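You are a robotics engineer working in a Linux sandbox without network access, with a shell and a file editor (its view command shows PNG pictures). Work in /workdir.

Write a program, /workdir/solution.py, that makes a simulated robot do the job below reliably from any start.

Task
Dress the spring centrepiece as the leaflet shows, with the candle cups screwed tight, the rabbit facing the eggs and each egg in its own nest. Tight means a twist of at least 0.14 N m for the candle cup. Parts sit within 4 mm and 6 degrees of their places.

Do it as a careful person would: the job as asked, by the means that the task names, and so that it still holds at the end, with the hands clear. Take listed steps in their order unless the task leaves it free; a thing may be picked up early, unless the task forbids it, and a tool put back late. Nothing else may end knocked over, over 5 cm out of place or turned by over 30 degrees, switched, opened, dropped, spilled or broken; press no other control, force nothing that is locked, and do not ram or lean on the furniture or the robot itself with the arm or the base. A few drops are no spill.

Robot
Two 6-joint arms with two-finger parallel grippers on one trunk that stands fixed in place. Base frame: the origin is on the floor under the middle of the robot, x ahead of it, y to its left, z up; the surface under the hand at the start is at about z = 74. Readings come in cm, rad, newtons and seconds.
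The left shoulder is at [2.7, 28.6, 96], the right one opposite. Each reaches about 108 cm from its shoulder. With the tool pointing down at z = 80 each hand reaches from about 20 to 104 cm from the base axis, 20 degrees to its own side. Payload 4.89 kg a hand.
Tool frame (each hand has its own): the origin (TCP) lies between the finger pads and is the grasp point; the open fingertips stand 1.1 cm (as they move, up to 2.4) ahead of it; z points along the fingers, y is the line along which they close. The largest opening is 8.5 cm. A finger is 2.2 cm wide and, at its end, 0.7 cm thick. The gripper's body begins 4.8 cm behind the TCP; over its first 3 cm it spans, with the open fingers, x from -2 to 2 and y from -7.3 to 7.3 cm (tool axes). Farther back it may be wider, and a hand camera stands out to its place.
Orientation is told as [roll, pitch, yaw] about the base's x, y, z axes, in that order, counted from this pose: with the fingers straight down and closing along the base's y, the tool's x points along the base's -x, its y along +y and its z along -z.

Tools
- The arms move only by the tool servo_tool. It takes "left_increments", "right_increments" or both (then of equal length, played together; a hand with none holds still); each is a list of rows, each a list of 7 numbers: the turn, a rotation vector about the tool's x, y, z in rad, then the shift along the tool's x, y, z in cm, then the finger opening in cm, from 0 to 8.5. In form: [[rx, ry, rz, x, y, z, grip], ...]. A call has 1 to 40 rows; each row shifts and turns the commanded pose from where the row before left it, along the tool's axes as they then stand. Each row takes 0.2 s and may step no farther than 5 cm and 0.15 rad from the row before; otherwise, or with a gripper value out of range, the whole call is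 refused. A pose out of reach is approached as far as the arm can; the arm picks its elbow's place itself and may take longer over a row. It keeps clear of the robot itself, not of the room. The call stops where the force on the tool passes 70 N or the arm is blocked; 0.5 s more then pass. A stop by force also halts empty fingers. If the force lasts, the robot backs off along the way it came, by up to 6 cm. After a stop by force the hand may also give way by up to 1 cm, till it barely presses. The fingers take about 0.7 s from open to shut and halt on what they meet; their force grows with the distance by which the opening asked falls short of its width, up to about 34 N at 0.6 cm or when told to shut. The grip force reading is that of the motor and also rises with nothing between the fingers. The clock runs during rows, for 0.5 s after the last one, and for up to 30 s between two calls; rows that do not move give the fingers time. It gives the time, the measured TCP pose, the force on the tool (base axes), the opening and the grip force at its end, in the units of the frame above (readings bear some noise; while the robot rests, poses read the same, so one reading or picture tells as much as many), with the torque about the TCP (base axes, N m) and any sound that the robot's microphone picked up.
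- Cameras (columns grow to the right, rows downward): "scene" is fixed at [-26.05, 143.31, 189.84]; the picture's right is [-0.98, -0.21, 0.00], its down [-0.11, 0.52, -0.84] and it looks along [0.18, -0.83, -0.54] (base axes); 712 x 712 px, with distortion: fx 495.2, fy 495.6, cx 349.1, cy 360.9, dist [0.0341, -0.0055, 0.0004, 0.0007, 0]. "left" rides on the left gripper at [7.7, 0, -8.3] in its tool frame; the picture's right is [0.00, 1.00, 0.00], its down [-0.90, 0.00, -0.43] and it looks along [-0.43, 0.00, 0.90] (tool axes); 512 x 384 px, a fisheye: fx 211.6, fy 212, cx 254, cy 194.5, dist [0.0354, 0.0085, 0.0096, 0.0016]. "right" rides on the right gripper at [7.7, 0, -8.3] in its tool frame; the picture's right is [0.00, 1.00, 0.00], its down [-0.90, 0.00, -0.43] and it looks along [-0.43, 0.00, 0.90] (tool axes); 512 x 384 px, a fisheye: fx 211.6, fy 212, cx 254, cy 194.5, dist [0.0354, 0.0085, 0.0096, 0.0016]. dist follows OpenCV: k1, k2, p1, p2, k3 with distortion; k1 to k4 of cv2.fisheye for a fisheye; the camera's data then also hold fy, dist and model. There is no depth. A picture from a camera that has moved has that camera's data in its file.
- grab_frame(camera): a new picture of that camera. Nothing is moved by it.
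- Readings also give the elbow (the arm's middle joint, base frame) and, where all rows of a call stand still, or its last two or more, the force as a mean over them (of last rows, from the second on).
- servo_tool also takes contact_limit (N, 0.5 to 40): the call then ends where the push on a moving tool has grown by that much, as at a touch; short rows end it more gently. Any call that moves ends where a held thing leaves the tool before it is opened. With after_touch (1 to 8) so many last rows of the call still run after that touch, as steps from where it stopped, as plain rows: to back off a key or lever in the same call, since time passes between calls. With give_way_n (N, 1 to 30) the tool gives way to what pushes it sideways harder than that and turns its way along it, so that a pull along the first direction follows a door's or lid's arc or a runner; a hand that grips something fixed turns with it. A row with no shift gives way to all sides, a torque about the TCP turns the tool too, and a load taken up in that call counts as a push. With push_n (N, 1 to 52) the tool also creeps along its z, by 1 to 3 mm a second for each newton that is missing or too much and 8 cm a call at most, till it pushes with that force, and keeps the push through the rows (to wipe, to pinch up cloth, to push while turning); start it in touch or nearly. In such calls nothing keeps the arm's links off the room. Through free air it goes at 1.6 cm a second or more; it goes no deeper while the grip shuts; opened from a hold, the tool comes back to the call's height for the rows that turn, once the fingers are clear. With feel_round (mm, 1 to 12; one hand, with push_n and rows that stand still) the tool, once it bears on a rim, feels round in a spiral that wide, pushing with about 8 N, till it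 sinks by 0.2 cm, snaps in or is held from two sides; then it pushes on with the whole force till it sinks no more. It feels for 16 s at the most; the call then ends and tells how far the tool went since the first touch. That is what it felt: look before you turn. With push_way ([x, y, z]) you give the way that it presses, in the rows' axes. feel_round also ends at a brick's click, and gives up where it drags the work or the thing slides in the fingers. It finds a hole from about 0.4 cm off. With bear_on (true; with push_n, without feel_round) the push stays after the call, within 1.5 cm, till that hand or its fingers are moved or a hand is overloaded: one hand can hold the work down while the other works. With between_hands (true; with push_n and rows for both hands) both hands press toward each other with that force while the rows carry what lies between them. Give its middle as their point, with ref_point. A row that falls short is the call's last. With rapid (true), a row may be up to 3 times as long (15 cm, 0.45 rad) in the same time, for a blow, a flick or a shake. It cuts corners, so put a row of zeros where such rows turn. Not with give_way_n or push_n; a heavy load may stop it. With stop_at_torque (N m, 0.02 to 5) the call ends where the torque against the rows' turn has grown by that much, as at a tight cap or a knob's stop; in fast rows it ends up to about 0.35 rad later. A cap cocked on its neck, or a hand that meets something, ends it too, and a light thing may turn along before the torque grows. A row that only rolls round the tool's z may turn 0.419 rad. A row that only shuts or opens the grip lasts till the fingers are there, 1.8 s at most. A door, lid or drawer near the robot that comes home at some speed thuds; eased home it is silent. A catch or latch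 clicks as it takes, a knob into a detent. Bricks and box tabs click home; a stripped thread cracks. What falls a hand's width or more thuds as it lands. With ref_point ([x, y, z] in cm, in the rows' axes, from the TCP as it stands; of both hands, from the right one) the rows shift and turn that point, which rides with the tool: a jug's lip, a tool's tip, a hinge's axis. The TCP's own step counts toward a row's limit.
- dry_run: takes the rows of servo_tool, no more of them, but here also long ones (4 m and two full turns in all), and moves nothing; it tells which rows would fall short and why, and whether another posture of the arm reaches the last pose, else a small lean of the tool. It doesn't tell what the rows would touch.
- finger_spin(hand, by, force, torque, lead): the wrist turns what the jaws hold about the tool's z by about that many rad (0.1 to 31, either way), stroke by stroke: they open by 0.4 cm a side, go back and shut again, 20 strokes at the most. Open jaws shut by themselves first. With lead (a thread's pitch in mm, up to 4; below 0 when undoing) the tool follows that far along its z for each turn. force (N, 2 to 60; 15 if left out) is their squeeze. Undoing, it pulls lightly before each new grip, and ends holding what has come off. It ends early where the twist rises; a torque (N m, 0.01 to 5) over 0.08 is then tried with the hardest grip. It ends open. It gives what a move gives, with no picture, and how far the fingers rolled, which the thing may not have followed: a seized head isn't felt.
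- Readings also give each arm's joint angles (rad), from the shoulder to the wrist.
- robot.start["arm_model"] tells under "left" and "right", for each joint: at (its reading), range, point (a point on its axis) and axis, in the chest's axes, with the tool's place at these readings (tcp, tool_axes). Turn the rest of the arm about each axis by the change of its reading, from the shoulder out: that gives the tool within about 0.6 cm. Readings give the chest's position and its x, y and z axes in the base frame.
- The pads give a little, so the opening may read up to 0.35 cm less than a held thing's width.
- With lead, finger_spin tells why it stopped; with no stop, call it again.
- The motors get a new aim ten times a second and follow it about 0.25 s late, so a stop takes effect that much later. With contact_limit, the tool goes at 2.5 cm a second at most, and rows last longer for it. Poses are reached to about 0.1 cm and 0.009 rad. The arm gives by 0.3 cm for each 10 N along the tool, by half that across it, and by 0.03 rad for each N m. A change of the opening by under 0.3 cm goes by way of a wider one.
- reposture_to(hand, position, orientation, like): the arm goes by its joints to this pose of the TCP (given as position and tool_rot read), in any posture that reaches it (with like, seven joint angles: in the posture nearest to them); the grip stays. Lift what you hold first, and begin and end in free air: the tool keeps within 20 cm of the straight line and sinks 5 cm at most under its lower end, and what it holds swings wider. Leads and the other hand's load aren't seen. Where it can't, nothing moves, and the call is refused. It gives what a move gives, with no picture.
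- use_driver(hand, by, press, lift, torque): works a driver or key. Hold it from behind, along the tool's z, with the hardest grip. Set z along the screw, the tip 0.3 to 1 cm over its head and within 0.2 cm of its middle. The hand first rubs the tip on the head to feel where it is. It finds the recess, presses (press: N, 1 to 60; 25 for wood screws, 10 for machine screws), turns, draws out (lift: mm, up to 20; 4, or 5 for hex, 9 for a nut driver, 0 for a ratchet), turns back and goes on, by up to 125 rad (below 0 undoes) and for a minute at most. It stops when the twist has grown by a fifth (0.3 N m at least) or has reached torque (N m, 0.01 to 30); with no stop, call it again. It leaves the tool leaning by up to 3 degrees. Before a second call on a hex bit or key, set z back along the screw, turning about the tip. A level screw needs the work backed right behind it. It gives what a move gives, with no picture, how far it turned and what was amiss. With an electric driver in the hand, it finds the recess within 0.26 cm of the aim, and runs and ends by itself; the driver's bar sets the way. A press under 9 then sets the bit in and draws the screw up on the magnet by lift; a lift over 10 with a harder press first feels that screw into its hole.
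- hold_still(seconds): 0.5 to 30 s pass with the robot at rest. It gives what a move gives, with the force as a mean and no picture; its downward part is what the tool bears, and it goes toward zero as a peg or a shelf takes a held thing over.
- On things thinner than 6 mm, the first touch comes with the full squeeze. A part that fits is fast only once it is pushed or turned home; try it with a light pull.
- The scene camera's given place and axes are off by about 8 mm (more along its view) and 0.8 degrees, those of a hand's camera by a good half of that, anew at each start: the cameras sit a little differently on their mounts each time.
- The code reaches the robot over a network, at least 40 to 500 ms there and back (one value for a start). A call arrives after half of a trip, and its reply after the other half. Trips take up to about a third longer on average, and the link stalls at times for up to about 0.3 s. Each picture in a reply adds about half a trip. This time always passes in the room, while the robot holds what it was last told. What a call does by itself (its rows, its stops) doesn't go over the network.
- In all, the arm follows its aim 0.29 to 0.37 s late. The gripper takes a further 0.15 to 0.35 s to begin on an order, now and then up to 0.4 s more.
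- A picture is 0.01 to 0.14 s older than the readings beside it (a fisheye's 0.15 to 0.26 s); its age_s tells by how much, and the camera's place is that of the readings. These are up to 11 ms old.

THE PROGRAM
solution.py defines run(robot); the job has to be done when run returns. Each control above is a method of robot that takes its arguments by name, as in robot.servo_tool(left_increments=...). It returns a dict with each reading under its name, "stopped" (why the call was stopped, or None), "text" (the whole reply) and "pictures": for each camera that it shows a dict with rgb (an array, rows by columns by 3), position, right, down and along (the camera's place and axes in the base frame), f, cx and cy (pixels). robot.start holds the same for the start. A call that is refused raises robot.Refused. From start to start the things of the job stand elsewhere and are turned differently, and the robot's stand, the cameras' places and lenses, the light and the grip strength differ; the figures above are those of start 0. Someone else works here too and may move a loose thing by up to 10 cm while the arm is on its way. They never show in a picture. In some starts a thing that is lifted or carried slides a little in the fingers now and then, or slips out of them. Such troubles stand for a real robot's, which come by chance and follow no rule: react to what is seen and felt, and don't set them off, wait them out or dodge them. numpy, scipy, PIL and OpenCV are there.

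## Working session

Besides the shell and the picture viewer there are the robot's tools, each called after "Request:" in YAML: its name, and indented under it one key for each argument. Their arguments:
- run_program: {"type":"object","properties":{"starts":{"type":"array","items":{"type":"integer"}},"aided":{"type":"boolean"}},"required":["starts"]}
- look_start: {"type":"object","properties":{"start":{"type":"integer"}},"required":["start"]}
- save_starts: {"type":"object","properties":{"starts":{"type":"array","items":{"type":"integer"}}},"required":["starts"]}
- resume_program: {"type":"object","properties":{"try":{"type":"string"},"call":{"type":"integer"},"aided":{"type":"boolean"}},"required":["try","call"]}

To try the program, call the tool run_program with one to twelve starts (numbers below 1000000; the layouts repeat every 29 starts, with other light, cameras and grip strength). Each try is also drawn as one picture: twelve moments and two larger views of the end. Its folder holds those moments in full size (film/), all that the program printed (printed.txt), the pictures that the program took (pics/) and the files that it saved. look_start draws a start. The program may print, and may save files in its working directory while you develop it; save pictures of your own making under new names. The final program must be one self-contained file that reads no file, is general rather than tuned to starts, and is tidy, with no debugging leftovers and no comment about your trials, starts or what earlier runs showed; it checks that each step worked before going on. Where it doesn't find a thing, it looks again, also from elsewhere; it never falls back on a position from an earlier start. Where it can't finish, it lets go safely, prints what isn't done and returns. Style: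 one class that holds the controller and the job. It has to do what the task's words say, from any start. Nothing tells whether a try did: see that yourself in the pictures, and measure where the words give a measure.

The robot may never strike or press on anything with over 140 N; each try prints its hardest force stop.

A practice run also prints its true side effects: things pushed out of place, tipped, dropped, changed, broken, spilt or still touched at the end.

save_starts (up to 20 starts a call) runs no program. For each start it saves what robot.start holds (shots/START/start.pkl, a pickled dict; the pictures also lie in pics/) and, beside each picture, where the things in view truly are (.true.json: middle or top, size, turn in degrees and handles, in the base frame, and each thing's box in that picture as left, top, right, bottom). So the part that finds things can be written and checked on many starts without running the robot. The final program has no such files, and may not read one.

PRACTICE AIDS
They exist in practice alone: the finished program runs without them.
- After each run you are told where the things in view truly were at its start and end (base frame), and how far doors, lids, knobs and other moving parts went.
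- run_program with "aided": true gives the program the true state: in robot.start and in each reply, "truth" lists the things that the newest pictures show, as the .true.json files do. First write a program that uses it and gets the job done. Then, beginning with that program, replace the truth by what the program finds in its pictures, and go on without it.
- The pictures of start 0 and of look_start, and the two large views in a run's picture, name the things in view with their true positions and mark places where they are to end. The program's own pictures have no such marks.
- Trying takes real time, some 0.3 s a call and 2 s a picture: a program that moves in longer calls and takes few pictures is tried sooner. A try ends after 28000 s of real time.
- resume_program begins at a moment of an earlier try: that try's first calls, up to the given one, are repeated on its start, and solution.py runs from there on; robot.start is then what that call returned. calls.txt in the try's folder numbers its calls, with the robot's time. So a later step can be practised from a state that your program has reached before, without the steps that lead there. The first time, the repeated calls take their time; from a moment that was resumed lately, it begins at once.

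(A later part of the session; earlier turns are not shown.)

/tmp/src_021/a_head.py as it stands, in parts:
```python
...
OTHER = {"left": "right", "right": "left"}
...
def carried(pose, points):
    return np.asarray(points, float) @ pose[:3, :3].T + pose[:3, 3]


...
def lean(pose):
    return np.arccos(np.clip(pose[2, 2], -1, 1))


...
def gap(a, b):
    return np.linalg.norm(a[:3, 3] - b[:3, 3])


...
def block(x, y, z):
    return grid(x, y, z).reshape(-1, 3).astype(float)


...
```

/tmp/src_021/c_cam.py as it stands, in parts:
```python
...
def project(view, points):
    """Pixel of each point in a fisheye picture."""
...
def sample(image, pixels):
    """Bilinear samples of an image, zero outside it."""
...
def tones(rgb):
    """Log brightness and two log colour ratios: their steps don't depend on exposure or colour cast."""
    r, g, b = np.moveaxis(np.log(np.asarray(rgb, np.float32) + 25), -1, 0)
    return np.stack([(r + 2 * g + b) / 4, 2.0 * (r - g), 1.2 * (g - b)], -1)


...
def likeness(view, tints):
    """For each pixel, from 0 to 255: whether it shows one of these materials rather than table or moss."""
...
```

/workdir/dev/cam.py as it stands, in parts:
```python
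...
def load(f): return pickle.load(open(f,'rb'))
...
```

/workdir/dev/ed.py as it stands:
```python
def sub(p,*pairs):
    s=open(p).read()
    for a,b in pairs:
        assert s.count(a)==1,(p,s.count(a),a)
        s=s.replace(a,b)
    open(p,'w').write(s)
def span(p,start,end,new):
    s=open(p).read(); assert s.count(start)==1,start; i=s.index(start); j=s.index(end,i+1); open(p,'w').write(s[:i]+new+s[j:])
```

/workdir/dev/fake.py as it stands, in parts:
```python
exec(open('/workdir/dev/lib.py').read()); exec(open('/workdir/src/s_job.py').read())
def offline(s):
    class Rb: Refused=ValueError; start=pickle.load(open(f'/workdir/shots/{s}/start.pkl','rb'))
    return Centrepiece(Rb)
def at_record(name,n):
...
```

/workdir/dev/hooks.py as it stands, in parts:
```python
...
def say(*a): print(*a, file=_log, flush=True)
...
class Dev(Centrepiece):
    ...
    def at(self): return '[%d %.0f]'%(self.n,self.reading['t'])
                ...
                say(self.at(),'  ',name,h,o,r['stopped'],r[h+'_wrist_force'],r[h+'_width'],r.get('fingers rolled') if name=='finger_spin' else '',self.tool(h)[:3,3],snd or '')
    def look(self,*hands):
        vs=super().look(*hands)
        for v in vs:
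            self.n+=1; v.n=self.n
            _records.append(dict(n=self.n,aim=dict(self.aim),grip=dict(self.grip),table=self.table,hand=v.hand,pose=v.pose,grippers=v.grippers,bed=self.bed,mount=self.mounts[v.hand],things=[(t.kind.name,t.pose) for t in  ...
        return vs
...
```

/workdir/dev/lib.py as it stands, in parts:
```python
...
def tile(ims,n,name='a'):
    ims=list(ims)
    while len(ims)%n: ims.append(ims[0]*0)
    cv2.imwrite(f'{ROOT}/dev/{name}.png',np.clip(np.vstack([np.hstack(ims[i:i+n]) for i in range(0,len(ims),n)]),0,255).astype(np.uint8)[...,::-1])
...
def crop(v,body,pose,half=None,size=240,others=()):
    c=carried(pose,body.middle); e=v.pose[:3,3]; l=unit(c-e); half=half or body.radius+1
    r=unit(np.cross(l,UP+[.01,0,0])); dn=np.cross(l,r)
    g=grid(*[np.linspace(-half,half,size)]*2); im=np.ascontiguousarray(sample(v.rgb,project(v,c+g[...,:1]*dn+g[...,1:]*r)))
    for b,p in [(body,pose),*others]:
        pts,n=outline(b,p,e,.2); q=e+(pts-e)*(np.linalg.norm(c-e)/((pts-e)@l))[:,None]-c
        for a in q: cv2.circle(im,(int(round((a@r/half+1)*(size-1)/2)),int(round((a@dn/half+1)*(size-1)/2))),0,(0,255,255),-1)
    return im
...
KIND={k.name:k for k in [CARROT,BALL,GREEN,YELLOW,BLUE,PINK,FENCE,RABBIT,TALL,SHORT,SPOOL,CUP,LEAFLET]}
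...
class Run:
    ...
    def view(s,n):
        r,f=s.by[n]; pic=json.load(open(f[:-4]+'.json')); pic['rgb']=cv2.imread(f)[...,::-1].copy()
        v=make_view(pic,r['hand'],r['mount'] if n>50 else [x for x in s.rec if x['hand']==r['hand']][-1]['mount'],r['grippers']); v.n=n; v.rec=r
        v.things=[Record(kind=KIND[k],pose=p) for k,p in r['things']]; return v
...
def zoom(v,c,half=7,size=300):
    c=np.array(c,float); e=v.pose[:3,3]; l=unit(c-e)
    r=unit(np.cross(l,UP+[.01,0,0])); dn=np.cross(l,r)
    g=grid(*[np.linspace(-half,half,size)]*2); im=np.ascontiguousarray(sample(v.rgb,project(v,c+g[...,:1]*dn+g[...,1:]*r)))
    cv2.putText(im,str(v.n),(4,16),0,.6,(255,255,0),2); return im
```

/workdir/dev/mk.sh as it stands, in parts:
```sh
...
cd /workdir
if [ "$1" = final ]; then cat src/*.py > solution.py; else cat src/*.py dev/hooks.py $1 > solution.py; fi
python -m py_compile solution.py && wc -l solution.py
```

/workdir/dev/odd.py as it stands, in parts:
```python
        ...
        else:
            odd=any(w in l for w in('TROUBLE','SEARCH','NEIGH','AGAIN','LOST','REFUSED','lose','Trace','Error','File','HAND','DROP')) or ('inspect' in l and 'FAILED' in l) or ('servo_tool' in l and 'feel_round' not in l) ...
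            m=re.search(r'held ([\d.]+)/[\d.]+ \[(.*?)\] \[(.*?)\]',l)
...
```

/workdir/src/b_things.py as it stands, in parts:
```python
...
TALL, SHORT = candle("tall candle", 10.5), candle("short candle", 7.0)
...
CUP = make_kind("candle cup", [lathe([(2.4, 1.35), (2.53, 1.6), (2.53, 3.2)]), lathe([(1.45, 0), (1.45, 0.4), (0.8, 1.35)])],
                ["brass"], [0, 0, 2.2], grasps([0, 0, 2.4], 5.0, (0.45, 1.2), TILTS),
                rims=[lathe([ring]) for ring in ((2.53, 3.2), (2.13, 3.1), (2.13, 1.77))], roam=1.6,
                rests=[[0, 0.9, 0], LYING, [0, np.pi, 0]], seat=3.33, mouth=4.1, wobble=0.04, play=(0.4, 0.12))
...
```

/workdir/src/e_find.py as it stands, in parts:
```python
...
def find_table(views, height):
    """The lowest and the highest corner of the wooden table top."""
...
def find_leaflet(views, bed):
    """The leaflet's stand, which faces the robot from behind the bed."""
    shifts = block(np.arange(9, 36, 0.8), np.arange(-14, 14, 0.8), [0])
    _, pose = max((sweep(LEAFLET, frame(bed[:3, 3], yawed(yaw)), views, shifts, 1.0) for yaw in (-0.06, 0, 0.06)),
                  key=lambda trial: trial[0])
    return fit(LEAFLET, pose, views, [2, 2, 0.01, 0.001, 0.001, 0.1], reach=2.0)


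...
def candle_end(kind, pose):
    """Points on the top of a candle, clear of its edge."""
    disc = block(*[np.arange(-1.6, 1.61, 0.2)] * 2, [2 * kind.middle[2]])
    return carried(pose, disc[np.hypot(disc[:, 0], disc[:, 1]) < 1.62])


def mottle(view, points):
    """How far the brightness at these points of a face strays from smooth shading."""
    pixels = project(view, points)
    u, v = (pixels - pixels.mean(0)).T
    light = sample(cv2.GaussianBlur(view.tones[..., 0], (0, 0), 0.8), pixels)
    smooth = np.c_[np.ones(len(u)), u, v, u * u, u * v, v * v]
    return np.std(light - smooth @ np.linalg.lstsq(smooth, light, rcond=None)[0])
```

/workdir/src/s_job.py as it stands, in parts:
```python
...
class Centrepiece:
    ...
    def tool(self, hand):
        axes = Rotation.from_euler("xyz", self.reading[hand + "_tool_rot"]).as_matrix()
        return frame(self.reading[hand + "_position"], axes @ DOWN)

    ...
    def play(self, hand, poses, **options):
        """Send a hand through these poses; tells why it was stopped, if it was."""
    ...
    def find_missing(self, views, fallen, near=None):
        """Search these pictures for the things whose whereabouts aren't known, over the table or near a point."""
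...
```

```bash
cd /workdir; for s in 58 59 60 61 62 63; do echo == $s; grep -E 'WICK|LAID|FAILED|TROUBLE|PLAN|inspect|Error' runs/022_start$s/log.txt | sed 's/  */ /g' | cut -c1-160; done
cat > /tmp/v.py <<'E'
exec(open('/workdir/dev/lib.py').read())
ims=[]
for s in range(58,64):
    R=Run(f'022_start{s}'); W,L=pickle.load(open(R.dir+'/wick.pkl','rb'))
    for n,name,pose,top in W:
        v=R.view(n); f=candle_end(KIND[name],pose); im=zoom(v,f.mean(0),3.5,220)
        cv2.putText(im,'%d %s %.3f'%(s,'top' if top else 'bot',mottle(v,f)),(4,210),0,.6,(0,255,255),2); ims.append(im)
tile(ims,6)
E
python /tmp/v.py
```

```text
== 58
FAILED ValueError('high <= 0')
FAILED RuntimeError("the left hand didn't get where it was sent (it fell short)")
FAILED RuntimeError("the bed isn't where it was")
[83 218] PLAN pink egg [ 90.86 -53.85 76.03] lean 100 right RELAY [-18.17 -28.65 1.68] cost 15.1 tilt 10 0 room 2.0 2.0 cpu 55
[100 271] PLAN pink egg [ 61.7 -41.79 76.01] lean 99 right RELAY [-19.13 -30.82 0. ] cost 6.1 tilt 54 45 room 1.8 2.0 cpu 60
[118 319] PLAN pink egg [ 61.22 -43.65 73.98] lean 0 right [-6.6 9.39 1.7 ] cost 1.0 tilt 0 0 room 2.0 1.2 cpu 63
[136 367] inspect pink egg True 0.87/1.5 [-0.12 -0.08 0.13] [-0.6 0.5 0. ]
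== 59
[75 170] LAID tall candle moved [-0.04 -0.06 -0.07] dir 1.00
[78 182] WICK tall candle top 0.0849 looked 0.73
[81 192] WICK tall candle bottom 0.0255 looked 0.80
[105 246] LAID short candle moved [ 0.08 -0.37 0.02] dir 1.00
[109 263] WICK short candle top 0.0512 looked 0.69
[113 274] WICK short candle bottom 0.0149 looked 0.76
[136 325] LAID yellow egg moved [ 0.84 0.06 -0.29] dir 0.98
[136 325] PLAN yellow egg [ 52.42 -42.59 75.97] lean 100 right RELAY [-14.78 -36.8 1.68] cost 14.7 tilt 10 0 room 2.0 2.0 cpu 61
[153 377] PLAN yellow egg [ 45.63 -32.2 76.19] lean 101 right RELAY [-11.2 -50.73 0. ] cost 6.2 tilt 56 45 room 2.0 1.7 cpu 66
[171 414] PLAN yellow egg [ 48.09 -46.97 73.99] lean 0 right [-6.6 -3.12 1.7 ] cost 0.8 tilt 0 0 room 2.0 1.2 cpu 69
[184 439] PLAN yellow egg [ 48.09 -46.97 73.99] lean 0 right [-6.6 -3.12 1.7 ] cost 0.8 tilt 0 0 room 2.0 1.2 cpu 71
[202 482] inspect yellow egg True 0.74/1.5 [-0.01 -0.17 0.08] [-0.7 2. 0. ]
== 60
[98 250] LAID tall candle moved [-0.26 -1.39 -0. ] dir 1.00
[102 273] WICK tall candle top 0.0541 looked 0.60
[105 284] WICK tall candle bottom 0.0877 looked 0.58
[130 354] LAID short candle moved [-0.68 -0.4 -0.11] dir 1.00
[133 362] WICK short candle top 0.0522 looked 0.72
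[136 366] WICK short candle bottom 0.0235 looked 0.79
[161 439] LAID yellow egg moved [ 0.49 -0.18 -0.03] dir 0.98
[161 439] PLAN yellow egg [ 47.33 -54.65 76.05] lean 100 right RELAY [ -2.75 -49.43 0. ] cost 6.4 tilt 55 45 room 1.7 2.0 cpu 112
[187 509] PLAN yellow egg [ 58.12 -56.5 73.99] lean 0 right [-6.6 -3.12 1.7 ] cost 0.8 tilt 0 0 room 2.0 1.2 cpu 116
[205 560] inspect yellow egg True 0.89/1.5 [ 0.01 -0.02 0.18] [-0.6 1. -0. ]
== 61
[81 166] LAID tall candle moved [-0.25 -0.04 -0.02] dir 1.00
[84 176] WICK tall candle top 0.0637 looked 0.81
[88 187] WICK tall candle bottom 0.0187 looked 0.74
[112 240] LAID short candle moved [-0.05 0.14 0.12] dir 1.00
[115 246] WICK short candle top 0.0879 looked 0.76
[118 251] WICK short candle bottom 0.0267 looked 0.84
FAILED RuntimeError("the bed isn't where it was")
[151 325] PLAN blue egg [ 62.19 -69.55 75.94] lean 97 right RELAY [ -3.56 -52.16 0. ] cost 6.3 tilt 52 45 room 1.7 2.0 cpu 66
[168 361] PLAN blue egg [ 64.11 -68.54 74. ] lean 0 right [-6.6 3.12 1.7 ] cost 1.0 tilt 0 0 room 2.0 1.2 cpu 68
[186 406] inspect blue egg True 0.89/1.5 [ 0.02 -0.04 0.04] [-1.3 2.7 0. ]
== 62
[75 158] LAID tall candle moved [-0. -0.23 0.12] dir 1.00
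[79 174] WICK tall candle top 0.0642 looked 0.73
[82 184] WICK tall candle bottom 0.0285 looked 0.81
[108 255] LAID short candle moved [-0.01 0.12 0.11] dir -1.00
[112 271] WICK short candle bottom 0.0214 looked 0.74
[115 280] WICK short candle top 0.0646 looked 0.82
FAILED RuntimeError("the bed isn't where it was")
[147 352] PLAN blue egg [ 43.95 -68.26 76.1 ] lean 101 right RELAY [-19.76 -51.53 0. ] cost 6.3 tilt 56 45 room 1.8 2.0 cpu 72
[173 406] PLAN blue egg [ 46.01 -68.51 73.99] lean 0 right [-6.6 3.12 1.7 ] cost 0.8 tilt 0 0 room 2.0 1.2 cpu 77
[192 456] inspect blue egg True 0.87/1.5 [-0.05 -0.04 0.09] [-1.4 3.4 -0. ]
== 63
FAILED ValueError('matmul: Input operand 0 does not have enough dimensions (has 0, gufunc core with signature (n?,k),(k,m?)->(n?,m?) requires 1)')
[99 252] LAID short candle moved [-0.04 -0.23 -0.04] dir -1.00
[102 276] WICK short candle bottom 0.0322 looked 0.73
[105 282] WICK short candle top 0.0925 looked 0.71
[130 343] LAID green egg moved [-0.33 0. -0.07] dir 0.99
[130 343] PLAN green egg [ 62.71 -18.33 76.08] lean 100 right RELAY [-15.76 9.67 0. ] cost 7.3 tilt 30 70 room 1.3 1.8 cpu 109
[148 407] PLAN green egg [61.02 -3.59 74.02] lean 0 right [-6.6 -9.39 1.7 ] cost 1.0 tilt 0 0 room 1.9 1.2 cpu 113
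[166 446] inspect green egg True 0.86/1.5 [0.03 0.04 0.13] [-1.6 0.8 -0. ]
```

View /workdir/dev/a.png

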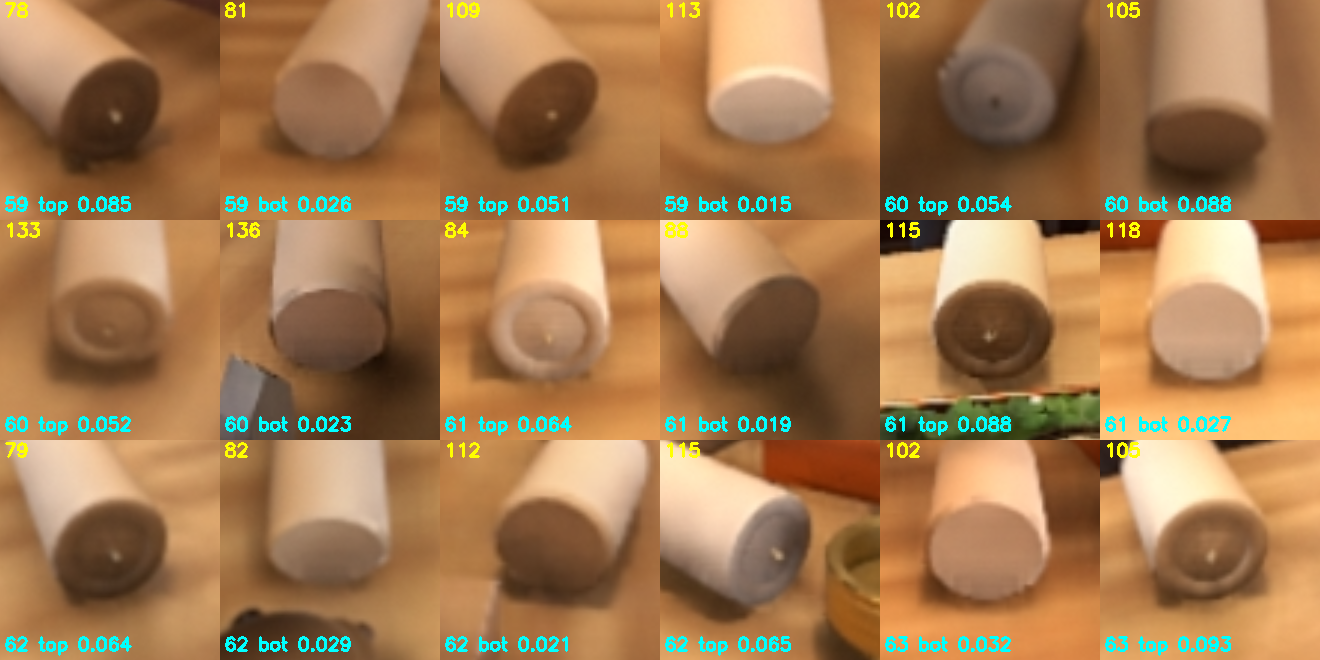

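```bash
cd /workdir && sed -n 1,40p runs/022_start58/log.txt | sed 's/  */ /g' | cut -c1-220; echo; sed -n '/\[171 414\] PLAN/,$p' runs/022_start59/log.txt | sed 's/  */ /g' | cut -c1-200; echo;  sed -n 1,14p runs/022_start60/log.txt | sed 's/  */ /g' | cut -c1-200; sed -n '/\[161 439\] PLAN/,$p' runs/022_start60/log.txt | sed 's/  */ /g' | cut -c1-200; sed -n 1,12p runs/022_start63/log.txt | sed 's/  */ /g' | cut -c1-200;
```

```text
[50 94] bed [ 77.41 -11.16 73.98] 4.73 missing [] cpu 38
FAILED ValueError('high <= 0')
[50 94] LAY short candle left 6.468208051679816 [75.62 35.41 75.98]
FAILED RuntimeError("the left hand didn't get where it was sent (it fell short)")
[52 133] LAY pink egg right 3.540587369646308 [ 91.27 -54.11 75.66]
[55 143] near 0.97 [ 0.03 -0. 0. ] [-0. 0. -0.] 
[58 153] width 3.35 3.35
FAILED RuntimeError("the bed isn't where it was")
[63 167] lose pink egg [ 91.34 -54.08 75.58]
[83 218] SEARCH pink egg [ 89.22 -53.51 76.98] (array([ 88.73, -53.46, 75.66]), 100)
[83 218] PLAN pink egg [ 90.86 -53.85 76.03] lean 100 right RELAY [-18.17 -28.65 1.68] cost 15.1 tilt 10 0 room 2.0 2.0 cpu 55
[86 233] near 0.94 [-0.05 0.02 0.03] [-0.9 -5.4 -0.5] 
[89 244] width 3.31 3.31
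[94 260] held 0.86/1.1 [-0.02 0.08 -0.13] [-0. 0. -0.] bed [0.07 0. ] 
[95 265] lower True [ 0.05 -0.04 -0.02] [0.3, -0.1, 1.0]
[100 271] PLAN pink egg [ 61.7 -41.79 76.01] lean 99 right RELAY [-19.13 -30.82 0. ] cost 6.1 tilt 54 45 room 1.8 2.0 cpu 60
[104 288] near 0.93 [ 0.01 -0.02 0.06] [ 4.3 -1.4 0.6] 
[107 298] width 3.33 3.33
[112 308] held 0.91/0.9 [ 0.05 -0.02 -0.02] [0. 0. 0.] bed [0. 0.] 
[113 314] lower True [0. 0.01 0.08] [0.3, -0.2, 0.3]
[118 319] PLAN pink egg [ 61.22 -43.65 73.98] lean 0 right [-6.6 9.39 1.7 ] cost 1.0 tilt 0 0 room 2.0 1.2 cpu 63
[121 327] near 0.91 [-0.02 0.01 0. ] [0. 0. 0.] 
[124 338] width 3.41 3.41
[130 355] held 0.87/0.8 [-0.05 0.01 0.03] [-0. -0. 0.] bed [-0.02 0.01] 
[131 362] lower True [-0.12 -0.05 0.03] [0.0, 0.8, 0.9]
[136 367] inspect pink egg True 0.87/1.5 [-0.12 -0.08 0.13] [-0.6 0.5 0. ]

[171 414] PLAN yellow egg [ 48.09 -46.97 73.99] lean 0 right [-6.6 -3.12 1.7 ] cost 0.8 tilt 0 0 room 2.0 1.2 cpu 69
[174 423] lose pink egg [ 44.6 -26.99 73.99]
[184 439] SEARCH pink egg [ 44.6 -26.99 76.99] (array([ 41.47, -32.71, 76.19]), 0)
[184 439] NEIGHBOUR moved
[184 439] near 0.57 [0. 0. 0.] [0. 0. 0.] AGAIN
[184 439] PLAN yellow egg [ 48.09 -46.97 73.99] lean 0 right [-6.6 -3.12 1.7 ] cost 0.8 tilt 0 0 room 2.0 1.2 cpu 71
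[187 448] near 0.69 [-0.04 0.13 0. ] [ 0. 0. -0.] 
[190 457] width 3.4 3.4
[196 472] held 0.63/1.2 [ 0.03 0.05 -0.12] [-0. 0. 0.] bed [0.01 0.03] 
[197 477] lower True [ 0.11 -0.13 -0.14] [0.6, 0.4, 0.4]
[202 482] inspect yellow egg True 0.74/1.5 [-0.01 -0.17 0.08] [-0.7 2. 0. ]

[75 165] SEARCH candle cup None (array([61. , 41.59, 76.33]), 171)
[75 165] bed [60.8 -7.03 73.99] -0.05 missing [] cpu 81
[75 165] LAY tall candle left 6.372118053686426 [79.36 36.57 75.99]
[78 202] near 0.87 [ 0. -0. -0.] [0. 0. 0.] 
[81 212] width 3.98 3.98
[86 223] held 0.97/0.8 [ 0.02 0.12 -0.01] [ 0. -0. -0.] bed [-0.02 -0.04] 
[87 228] lower True [-0.06 -0. 0.09] [-0.4, -0.2, 0.9]
[89 232] lose tall candle [79.27 36.53 76.08]
[98 250] SEARCH tall candle [77.94 31.45 76.99] (array([77.68, 30.06, 76.08]), 91)
[98 250] LAID tall candle moved [-0.26 -1.39 -0. ] dir 1.00
[102 273] WICK tall candle top 0.0541 looked 0.60
[105 284] WICK tall candle bottom 0.0877 looked 0.58
[105 284] LAY short candle left 5.653807965037215 [53.75 32.47 75.99]
[109 299] near 0.74 [ 0.06 -0.06 -0. ] [-0. 0. 0.] 
[161 439] PLAN yellow egg [ 47.33 -54.65 76.05] lean 100 right RELAY [ -2.75 -49.43 0. ] cost 6.4 tilt 55 45 room 1.7 2.0 cpu 112
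[164 452] near 0.97 [ 0.04 -0.01 0.03] [ 4. 2.3 -0.1] 
[167 462] width 3.38 3.38
[172 473] held 0.84/0.9 [0.01 0.04 0.05] [-0. -0. 0.] bed [0. 0.] 
[173 478] lower True [-0.01 -0.03 0.08] [-0.4, 0.2, -0.2]
[187 509] PLAN yellow egg [ 58.12 -56.5 73.99] lean 0 right [-6.6 -3.12 1.7 ] cost 0.8 tilt 0 0 room 2.0 1.2 cpu 116
[190 518] near 0.90 [0.02 0.01 0. ] [-0. 0. -0.] 
[193 528] width 3.38 3.38
[199 549] held 0.82/0.9 [-0.03 0. 0.04] [-0. -0. 0.] bed [-0.06 -0.01] 
[200 555] lower True [0.05 0.03 0.01] [1.3, 0.6, 0.6]
[205 560] inspect yellow egg True 0.89/1.5 [ 0.01 -0.02 0.18] [-0.6 1. -0. ]
[74 172] SEARCH tall candle None None
[74 172] bed [ 76.49 -13.51 74.02] -1.42 missing ['tall candle'] cpu 63
FAILED ValueError('matmul: Input operand 0 does not have enough dimensions (has 0, gufunc core with signature (n?,k),(k,m?)->(n?,m?) requires 1)')
[74 172] LAY short candle left 8.562709799855837 [57.62 13.41 76.02]
[77 199] near 0.75 [0.06 0.02 0. ] [-0. 0. 0.] 
[80 209] width 3.96 3.96
[85 222] held 0.76/1.2 [ 0. 0.04 -0.07] [0.4 1.5 0.2] bed [-0.01 -0.02] 
[86 227] lower True [-0.02 -0.08 -0.01] [0.8, -0.1, 0.1]
[88 231] lose short candle [57.59 13.3 76.01]
[99 252] SEARCH tall candle [60.97 12.38 77.02] None
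[99 252] SEARCH short candle [60.97 12.38 77.02] (array([60.93, 12.16, 75.96]), 91)
[99 252] LAID short candle moved [-0.04 -0.23 -0.04] dir -1.00
```

```bash
cd /workdir && cat > /tmp/v.py <<'E'
exec(open('/workdir/dev/lib.py').read())
def m(view,kind,pose,r,sig,deg):
    disc=block(*[np.arange(-1.6,1.61,.15)]*2,[2*kind.middle[2]]); P=carried(pose,disc[np.hypot(disc[:,0],disc[:,1])<r])
    px=project(view,P); u,v=(px-px.mean(0)).T
    light=sample(cv2.GaussianBlur(view.tones[...,0],(0,0),sig),px)
    A=np.array([u**i*v**j for i in range(deg+1) for j in range(deg+1-i)]).T
    return np.std(light-A@np.linalg.lstsq(A,light,rcond=None)[0])
D=[]
for s in range(58,64):
    R=Run(f'022_start{s}'); W,L=pickle.load(open(R.dir+'/wick.pkl','rb'))
    D+=[(R.view(n),KIND[name],pose,top) for n,name,pose,top in W]
np.set_printoptions(precision=3)
for r in (.8,1.,1.2,1.4):
  for sig in (.4,.8):
    for deg in (2,3):
        a=np.array([m(v,k,p,r,sig,deg) for v,k,p,t in D]); t=np.array([d[3] for d in D])
        print(r,sig,deg,np.sort(a[t])[:4],np.sort(a[~t])[-4:],'%.2f'%(a[t].min()/a[~t].max()))
tile([crop(v,k,p,size=300) for v,k,p,t in D[4:8]],4)
E
python /tmp/v.py
```

```text
0.8 0.4 2 [0.02  0.02  0.035 0.055] [0.006 0.007 0.009 0.041] 0.49
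0.8 0.4 3 [0.015 0.02  0.027 0.052] [0.005 0.005 0.006 0.018] 0.88
0.8 0.8 2 [0.016 0.017 0.029 0.044] [0.005 0.006 0.007 0.034] 0.47
0.8 0.8 3 [0.012 0.015 0.021 0.041] [0.004 0.004 0.004 0.012] 1.02
1.0 0.4 2 [0.024 0.033 0.035 0.052] [0.008 0.01  0.012 0.052] 0.46
1.0 0.4 3 [0.016 0.022 0.029 0.051] [0.006 0.007 0.008 0.025] 0.64
1.0 0.8 2 [0.023 0.028 0.03  0.045] [0.007 0.009 0.01  0.047] 0.49
1.0 0.8 3 [0.013 0.018 0.024 0.042] [0.005 0.006 0.007 0.02 ] 0.66
1.2 0.4 2 [0.042 0.043 0.048 0.052] [0.011 0.013 0.014 0.067] 0.63
1.2 0.4 3 [0.02  0.024 0.036 0.05 ] [0.007 0.009 0.011 0.031] 0.63
1.2 0.8 2 [0.038 0.039 0.044 0.044] [0.011 0.012 0.013 0.062] 0.62
1.2 0.8 3 [0.016 0.019 0.031 0.04 ] [0.005 0.007 0.009 0.027] 0.60
1.4 0.4 2 [0.049 0.052 0.054 0.056] [0.015 0.016 0.018 0.078] 0.63
1.4 0.4 3 [0.036 0.038 0.045 0.05 ] [0.009 0.01  0.013 0.038] 0.93
1.4 0.8 2 [0.044 0.045 0.049 0.05 ] [0.015 0.015 0.017 0.073] 0.60
1.4 0.8 3 [0.031 0.033 0.041 0.042] [0.008 0.008 0.011 0.034] 0.91
```

View /workdir/dev/a.png

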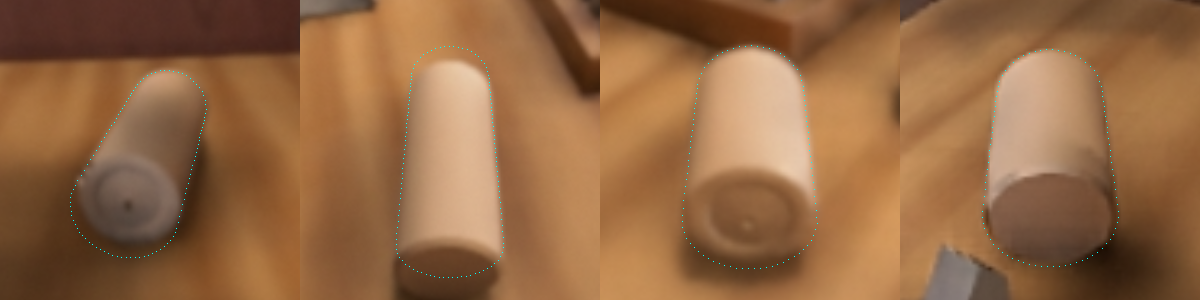

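```bash
cd /workdir && grep -h 'PLAN tall' runs/016_start5/log.txt; grep -h 'PLAN candle cup' runs/016_start2/log.txt; cat > /tmp/v.py <<'E'
exec(open('/workdir/dev/lib.py').read())
ims=[]
for s in (63,60):
    R=Run(f'022_start{s}'); ns=sorted(R.by)[:4]; print(sorted(R.by)[:26])
    for n in ns:
        im=R.view(n).rgb.copy(); cv2.putText(im,'%d %d'%(s,n),(4,16),0,.6,(255,255,0),2); ims.append(im)
tile(ims,4)
E
python /tmp/v.py
```

```text
[470 1178] PLAN tall candle [75.39 35.23 73.99] lean 0 left  [2.4  7.8  4.67] cost 1.3 tilt 15 15 room 2.0 2.0 cpu 146
[75 152] PLAN candle cup [46.89 25.62 73.99] lean 0 left  [ 2.4  -7.8   3.33] cost 0.8 tilt 0 0 room 2.0 2.0 cpu 45
[109 246] PLAN candle cup [ 63.01 -14.53  77.27] lean 5 right  [ 2.4  -7.8   3.33] cost 0.8 tilt 5 0 room 2.0 2.0 cpu 56
[137 399] PLAN candle cup [60.88 41.47 73.99] lean 0 left  [2.4  7.8  3.33] cost 0.8 tilt 0 0 room 2.0 2.0 cpu 63
[3, 6, 9, 12, 15, 18, 21, 24, 27, 30, 33, 37, 40, 43, 47, 50, 53, 56, 59, 62, 65, 68, 71, 74, 77, 84]
[3, 6, 9, 12, 15, 18, 21, 24, 27, 30, 33, 37, 40, 43, 47, 50, 53, 56, 59, 63, 66, 69, 72, 75, 78, 85]
```

View /workdir/dev/a.png

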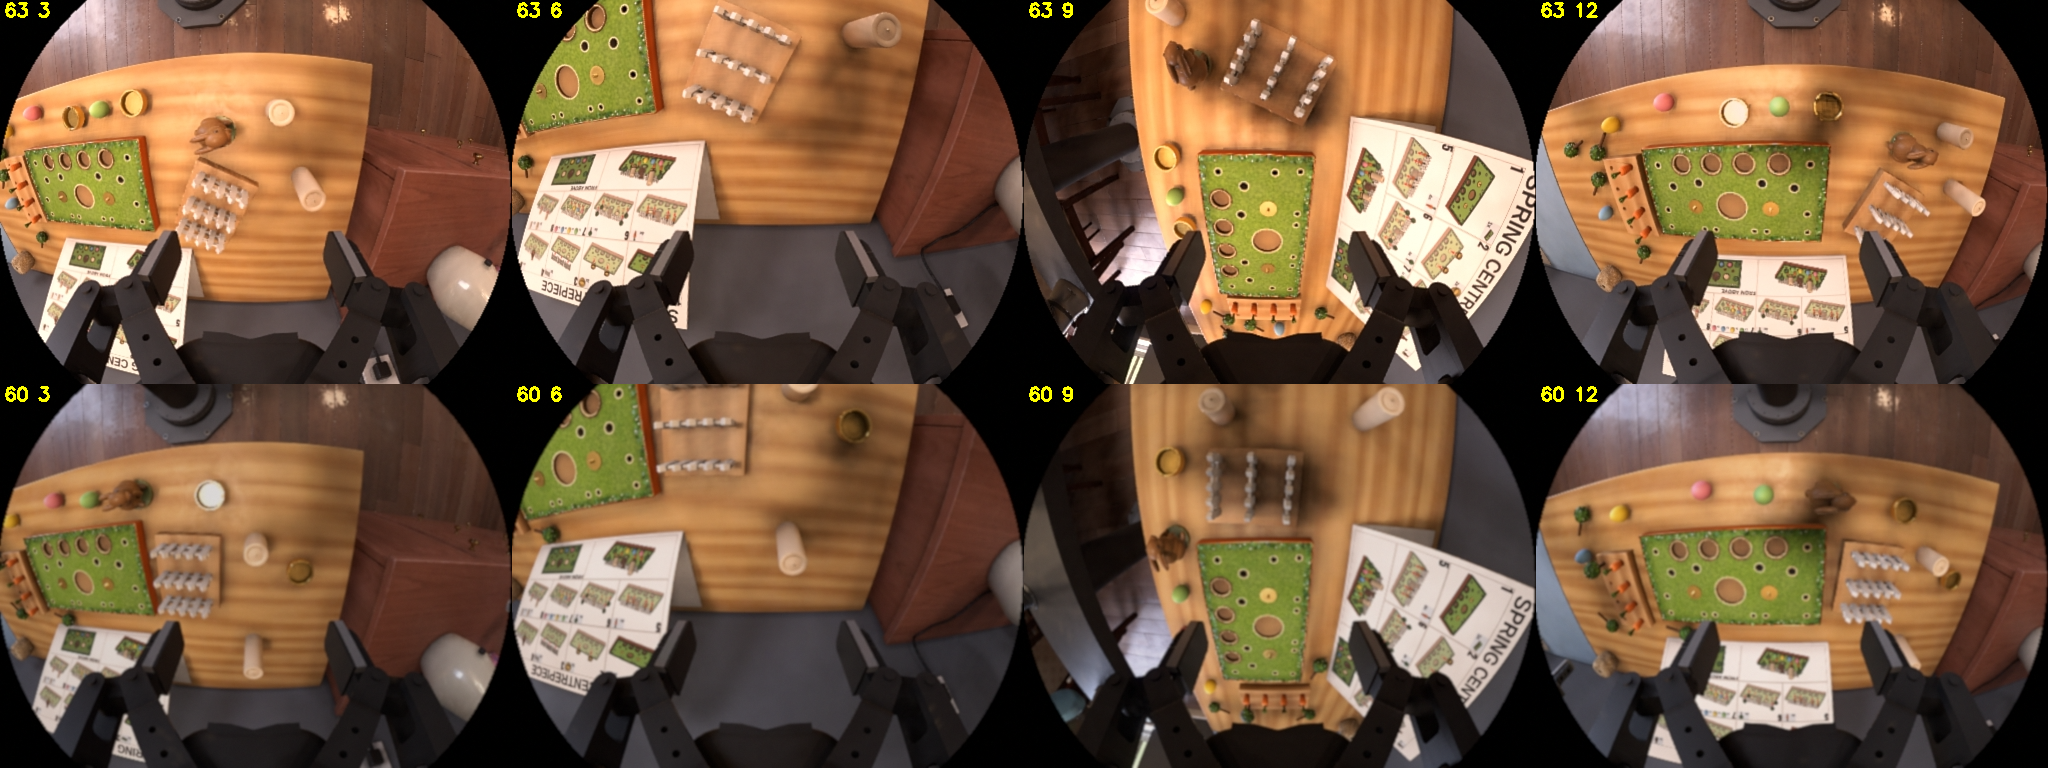

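```bash
cd /workdir && cat dev/t_first.py; cat > /tmp/v.py <<'E'
exec(open('/workdir/dev/fake.py').read())
_rec=recognise
def recognise(kind,spot,*a):
    f=_rec(kind,spot,*a)
    if kind in (TALL,CUP,SHORT): print('   ',kind.name,spot,'->',carried(f.pose,kind.core),round(np.degrees(lean(f.pose))),'%.2f %.2f %.1f'%(f.score,f.shown,f.merit))
    return f
ims=[]
for s,kind in ((63,TALL),(60,CUP)):
    name=f'022_start{s}'; c=at_record(name,77 if s==63 else 78); R=Run(name)
    vs=[R.view(n) for n in sorted(R.by)[:16]]; vs=[v for v in vs if v.tool[2,3]>c.height+22]
    for t in c.things: t.pose=None
    c.find_missing(vs,False)
    print(s,[t.kind.name for t in c.things if t.pose is None])
    ims+=[np.dstack([likeness(v,kind.tints)]*3) for v in vs[:4]]
tile(ims,4)
E
python /tmp/v.py
```

```text
exec(open('/workdir/dev/fake.py').read())
_rec=recognise; VERB='-v' in sys.argv
def recognise(kind,spot,*a):
    f=_rec(kind,spot,*a)
    if VERB: print('    try',kind.name,spot,'->',carried(f.pose,kind.core),'lean %.0f score %.2f shown %.1f merit %.0f'%(np.degrees(lean(f.pose)),f.score,f.shown,f.merit))
    return f
for name in [a for a in sys.argv[1:] if a[0]!='-']:
    R=Run(name); s=int(name.split('start')[1])%29; c=offline(s)
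    first=[x for x in R.rec if x['n']>52][0]; c.bed=first['bed']; c.height=74.0
    views=[R.view(r['n']) for r in R.rec[:16]]; views=[v for v in views if v.tool[2,3]>c.height+22]
    t0=time.process_time()
    c.table=find_table(views,c.height); c.leaflet.pose=find_leaflet(views,c.bed).pose
    c.find_missing(views,False)
    print(name,len(views),'missing',[t.kind.name for t in c.things if t.pose is None],'%.0f s'%(time.process_time()-t0))
    for t in c.things:
        if t.pose is not None and t.kind in (BALL,TALL,SHORT): print('   ',t.kind.name,carried(t.pose,t.kind.core),'%.0f'%np.degrees(lean(t.pose)))
    tall candle [101.3  -61.7   81.02] -> [101.3  -61.7   81.02] 0 0.00 0.00 0.0
    tall candle [104.8  -63.1   77.02] -> [104.8  -63.1   77.02] 0 0.00 0.00 0.0
    tall candle [106.9  -64.5   76.02] -> [106.9  -64.5   76.02] 0 0.00 0.00 0.0
    tall candle [109.   -63.1   76.02] -> [109.   -63.1   76.02] 0 0.00 0.00 0.0
    tall candle [106.9  -61.7   76.02] -> [106.9  -61.7   76.02] 0 0.00 0.00 0.0
    tall candle [62.8  29.3  76.02] -> [62.96 30.11 79.27] 0 0.46 2.55 30.1
    tall candle [110.4  -67.3   75.02] -> [110.4  -67.3   75.02] 0 0.00 0.00 0.0
    tall candle [102.7  -59.6   81.02] -> [102.7  -59.6   81.02] 0 0.00 0.00 0.0
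    tall candle [87.3  16.7  75.02] -> [87.3  16.7  75.02] 0 0.00 0.00 0.0
    tall candle [ 99.9  -59.6   81.02] -> [ 99.9  -59.6   81.02] 0 0.00 0.00 0.0
    short candle [101.3  -61.7   81.02] -> [101.3  -61.7   81.02] 0 0.00 0.00 0.0
    short candle [104.8  -63.1   77.02] -> [106.11 -64.38  77.52] 0 0.59 0.28 10.7
    short candle [106.9  -64.5   76.02] -> [106.13 -64.38  77.52] 0 0.58 0.28 10.4
    short candle [109.   -63.1   76.02] -> [107.31 -64.8   77.52] 0 0.08 0.09 0.4
    short candle [106.9  -61.7   76.02] -> [107.4  -61.95  77.52] 0 0.36 0.21 5.7
    short candle [62.8  29.3  76.02] -> [62.99 30.04 77.52] 0 0.76 2.65 71.1
    candle cup [60.    4.8  76.02] -> [60.23  4.38 76.22] 0 0.56 3.00 133.1
    candle cup [ 60.7  -11.3   77.02] -> [ 60.92 -11.34  76.22] 0 0.54 3.00 124.1
    candle cup [ 60.7  -40.    80.02] -> [ 60.7  -40.    80.02] 0 0.00 0.00 0.0
    candle cup [60.7  -2.2  81.02] -> [60.7  -2.2  81.02] 0 0.00 0.00 0.0
    candle cup [88.7  29.3  80.02] -> [88.7  29.3  80.02] 0 0.00 0.00 0.0
    candle cup [59.3  -4.3  80.02] -> [59.3  -4.3  80.02] 0 0.00 0.00 0.0
    candle cup [90.1  31.4  75.02] -> [90.1  31.4  75.02] 0 0.00 0.00 0.0
    candle cup [ 60.   -37.2   80.02] -> [ 60.   -37.2   80.02] 0 0.00 0.00 0.0
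    candle cup [ 60.7  -15.5   81.02] -> [ 60.7  -15.5   81.02] 0 0.00 0.00 0.0
    candle cup [59.3   8.3  81.02] -> [59.3   8.3  81.02] 0 0.00 0.00 0.0
    candle cup [64.2   5.5  81.02] -> [64.2   5.5  81.02] 0 0.00 0.00 0.0
63 ['tall candle']
    tall candle [78.6  32.2  79.99] -> [79.35 32.64 79.24] 0 0.83 3.00 124.4
    tall candle [55.5  32.9  76.99] -> [55.96 33.22 79.24] 0 0.53 2.75 47.0
    short candle [79.3  32.2  76.99] -> [79.56 32.68 77.49] 0 0.35 0.16 6.4
    short candle [55.5  32.9  76.99] -> [55.95 33.18 77.49] 0 0.81 3.00 92.1
    candle cup [47.1  25.9  76.99] -> [46.91 25.59 76.19] 0 0.55 3.00 126.8
    candle cup [61.8  42.7  74.99] -> [60.92 41.2  76.19] 0 0.46 2.92 75.8
    candle cup [60.4  40.6  77.99] -> [60.85 41.36 76.19] 0 0.48 2.92 86.1
    candle cup [62.5  39.2  80.99] -> [62.5  39.2  80.99] 0 0.00 0.00 0.0
    candle cup [59.   42.7  74.99] -> [60.91 41.45 76.19] 0 0.46 2.92 77.1
    candle cup [ 46.4  -30.8   79.99] -> [ 46.4  -30.8   79.99] 0 0.00 0.00 0.0
    candle cup [63.9  41.3  74.99] -> [61.41 41.53 76.19] 0 0.40 2.93 47.8
    candle cup [ 45.7  -28.    79.99] -> [ 45.7  -28.    79.99] 0 0.00 0.00 0.0
    candle cup [60.4  44.8  74.99] -> [60.4  44.8  74.99] 0 0.00 0.00 0.0
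    candle cup [60.4  37.8  80.99] -> [60.4  37.8  80.99] 0 0.00 0.00 0.0
    candle cup [ 45.   -32.9   80.99] -> [ 45.   -32.9   80.99] 0 0.00 0.00 0.0
60 ['candle cup']
```

View /workdir/dev/a.png

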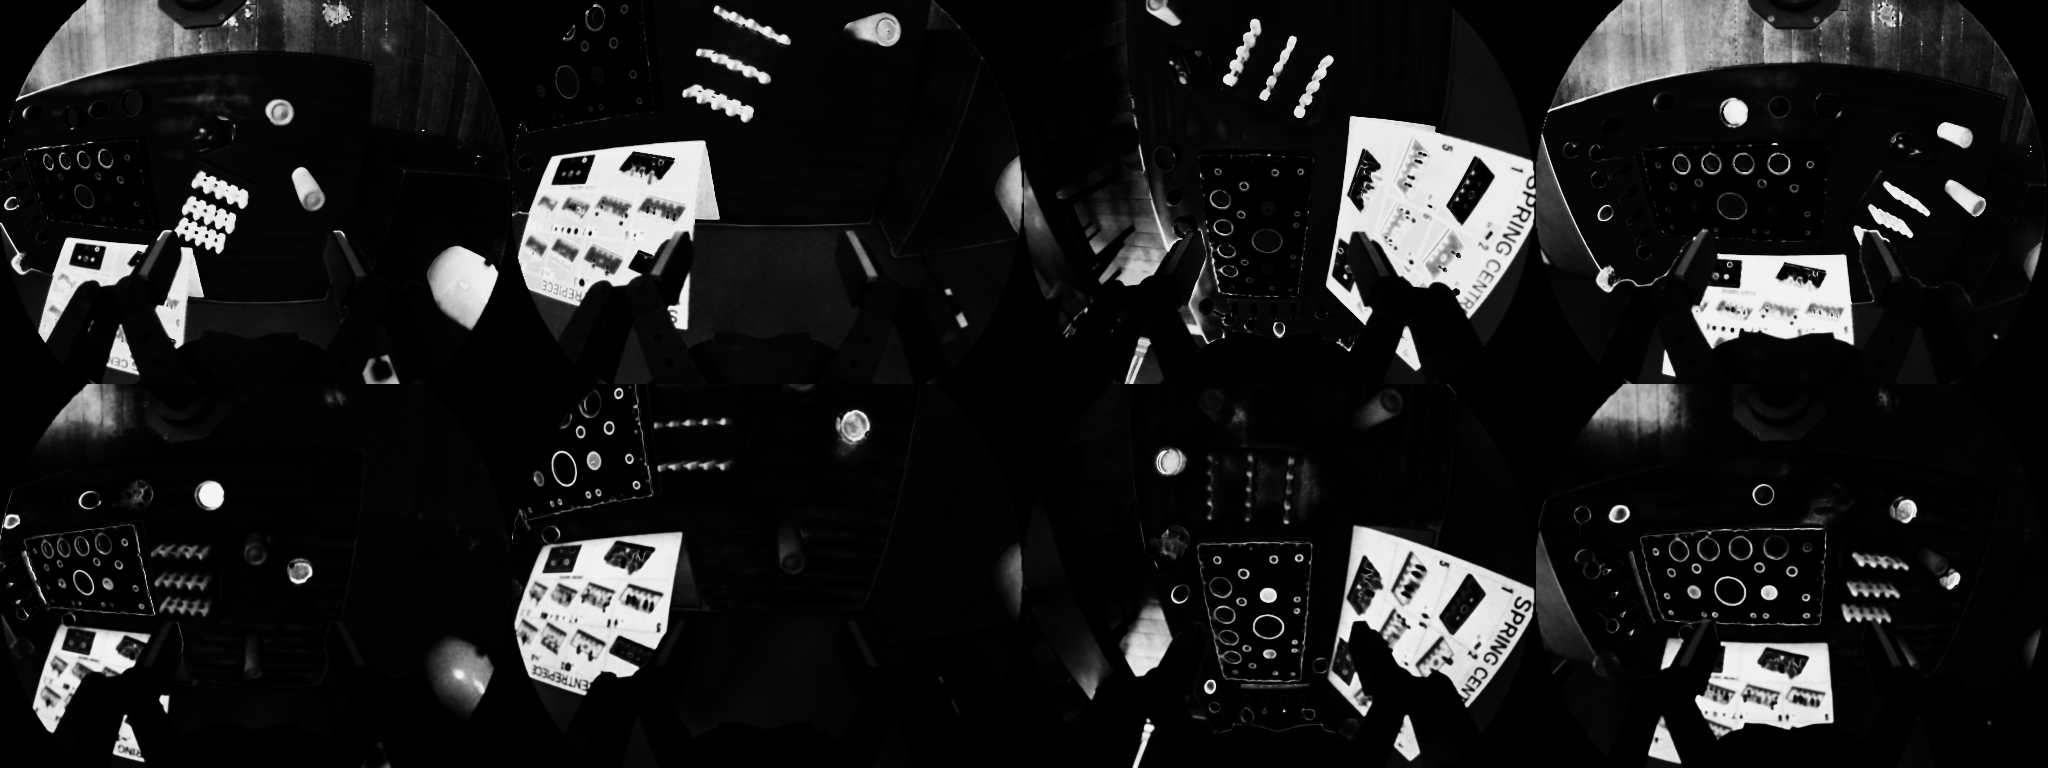

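```bash
cd /workdir && tail -n +51 runs/022_start58/calls.txt | head -4 | cut -c1-400; cat > dev/t_margin.py <<'E'
exec(open('/workdir/dev/fake.py').read())
_rec=recognise; LOG=[]
def recognise(kind,spot,*a):
    f=_rec(kind,spot,*a); LOG.append((kind.name,spot,carried(f.pose,kind.core),lean(f.pose),f.score,f.shown,f.merit)); return f
out={}
for name in sys.argv[2:]:
    name=os.path.basename(name)
    try: R=Run(name)
    except Exception as e: print(name,e); continue
    s=int(name.split('start')[1])%29; c=offline(s); LOG=[]
    first=[x for x in R.rec if x['n']>52][0]; c.bed=first['bed']; c.height=c.bed[2,3]
    views=[R.view(r['n']) for r in R.rec[:16]]; views=[v for v in views if v.tool[2,3]>c.height+22]
    t0=time.process_time()
    c.table=find_table(views,c.height); c.leaflet.pose=find_leaflet(views,c.bed).pose
    c.find_missing(views,False)
    print(name,'missing',[t.kind.name for t in c.things if t.pose is None],'table',c.table[0][:2],c.table[1][:2],'%.0f s'%(time.process_time()-t0),len(LOG),flush=True)
    out[name]=(LOG,[(t.kind.name,None if t.pose is None else carried(t.pose,t.kind.core)) for t in c.things])
pickle.dump(out,open(sys.argv[1],'wb'))
E
export OMP_NUM_THREADS=1 OPENBLAS_NUM_THREADS=1; (python dev/t_margin.py /tmp/m1.pkl runs/016_* runs/017_* runs/015_* > /tmp/m1.txt 2>&1 & python dev/t_margin.py /tmp/m2.pkl runs/02[012]_* > /tmp/m2.txt 2>&1; wait); cat /tmp/m1.txt /tmp/m2.txt
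```

```text
51 130.7 s servo_tool
52 132.7 s hold_still
53 141.6 s servo_tool
54 143.1 s hold_still
Still running in the background as job /tmp/bash_jobs.1000/d25d8da59430 (pid 7275).
```

```bash
cd /workdir && python - <<'E'
exec(open('dev/ed.py').read())
sub('dev/hooks.py',
('''    def look(self,*hands):
''','''    def play(self,hand,poses,**o):
        r=super().play(hand,poses,**o)
        if not o and gap(self.tool(hand),poses[-1])>1:
            say(self.at(),'SHORT',hand,poses[-1][:3,3],poses[-1][:3,2],self.tool(hand)[:3,3],self.tool(hand)[:3,2],self.reading[hand+'_joint angles'],self.tool(OTHER[hand])[:3,3],self.reading['text'][:400].replace('\\n',' | '))
            pickle.dump((hand,poses,dict(self.aim)),open('short%d.pkl'%self.n,'wb'))
        return r
    def look(self,*hands):
'''))
sub('dev/odd.py',("'HAND','DROP'","'HAND','DROP','SHORT','WICK'"))
E
sleep 240; cat /tmp/m1.txt /tmp/m2.txt
```

```text
016_start0 missing [] table [ 53.  -71.5] [114.5  48. ] 28 s 63
016_start12 missing [] table [ 48.  -61.5] [109.  58.] 32 s 53
016_start2 missing [] table [ 38.  -66.5] [99. 53.] 30 s 53
016_start5 missing [] table [ 53.  -71.5] [114.  48.] 28 s 52
016_start6 missing [] table [ 53.  -71.5] [114.  48.] 29 s 53
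016_start7 missing [] table [ 48.  -66.5] [109.  53.] 29 s 62
016_start8 missing [] table [ 38.  -61.5] [99. 58.] 27 s 59
016_start9 missing [] table [ 38.  -66.5] [99. 53.] 26 s 45
017_start13 missing [] table [ 48.  -66.5] [109.  53.] 29 s 45
017_start14 missing [] table [ 43.  -76.5] [104.  43.] 26 s 54
017_start15 missing [] table [ 43.  -66.5] [104.5  53. ] 28 s 55
017_start16 missing [] table [ 38.  -56.5] [99. 63.] 34 s 60
017_start17 missing [] table [ 38.  -76.5] [99.5 43. ] 24 s 58
017_start18 missing [] table [ 38.  -61.5] [99. 58.] 32 s 54
017_start19 missing [] table [ 53.  -71.5] [114.5  48. ] 26 s 58
017_start20 missing [] table [ 48.  -66.5] [109.  53.] 30 s 56
015_start1 missing [] table [ 38.  -56.5] [99. 63.] 28 s 55
015_start3 missing [] table [ 48.  -76.5] [109.5  43. ] 29 s 53
020_start21 missing [] table [ 48.  -66.5] [109.  53.] 22 s 42
020_start22 missing [] table [ 43.  -66.5] [104.5  53. ] 27 s 52
020_start23 missing [] table [ 48.  -71.5] [109.5  48. ] 24 s 48
020_start24 missing [] table [ 43.  -76.5] [104.  43.] 31 s 45
020_start25 missing [] table [ 43.  -66.5] [104.5  53. ] 34 s 65
020_start26 missing [] table [ 33.  -71.5] [94.5 48. ] 25 s 42
021_start27 missing [] table [ 48.  -61.5] [109.5  58. ] 28 s 51
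021_start28 missing [] table [ 48.  -71.5] [109.  48.] 29 s 58
021_start30 missing [] table [ 38.  -56.5] [99.5 63. ] 25 s 43
021_start33 missing [] table [ 38.  -76.5] [99.5 43. ] 36 s 62
021_start37 missing [] table [ 38.  -61.5] [99. 58.] 28 s 51
021_start39 missing [] table [ 48.  -61.5] [109.  58.] 27 s 58
021_start40 missing [] table [ 48.  -56.5] [109.  63.] 26 s 51
021_start53 missing [] table [ 43.  -76.5] [104.5  43. ] 28 s 51
022_start58 missing [] table [ 53.  -71.5] [114.  48.] 30 s 55
022_start59 missing [] table [ 38.  -56.5] [99.5 63. ] 27 s 43
022_start60 missing ['candle cup'] table [ 38.  -66.5] [99.5 53. ] 38 s 58
022_start61 missing [] table [ 48.  -76.5] [109.5  43. ] 31 s 58
022_start62 missing [] table [ 38.  -76.5] [99. 43.] 36 s 57
022_start63 missing ['tall candle'] table [ 53.  -71.5] [114.  34.] 29 s 65
```

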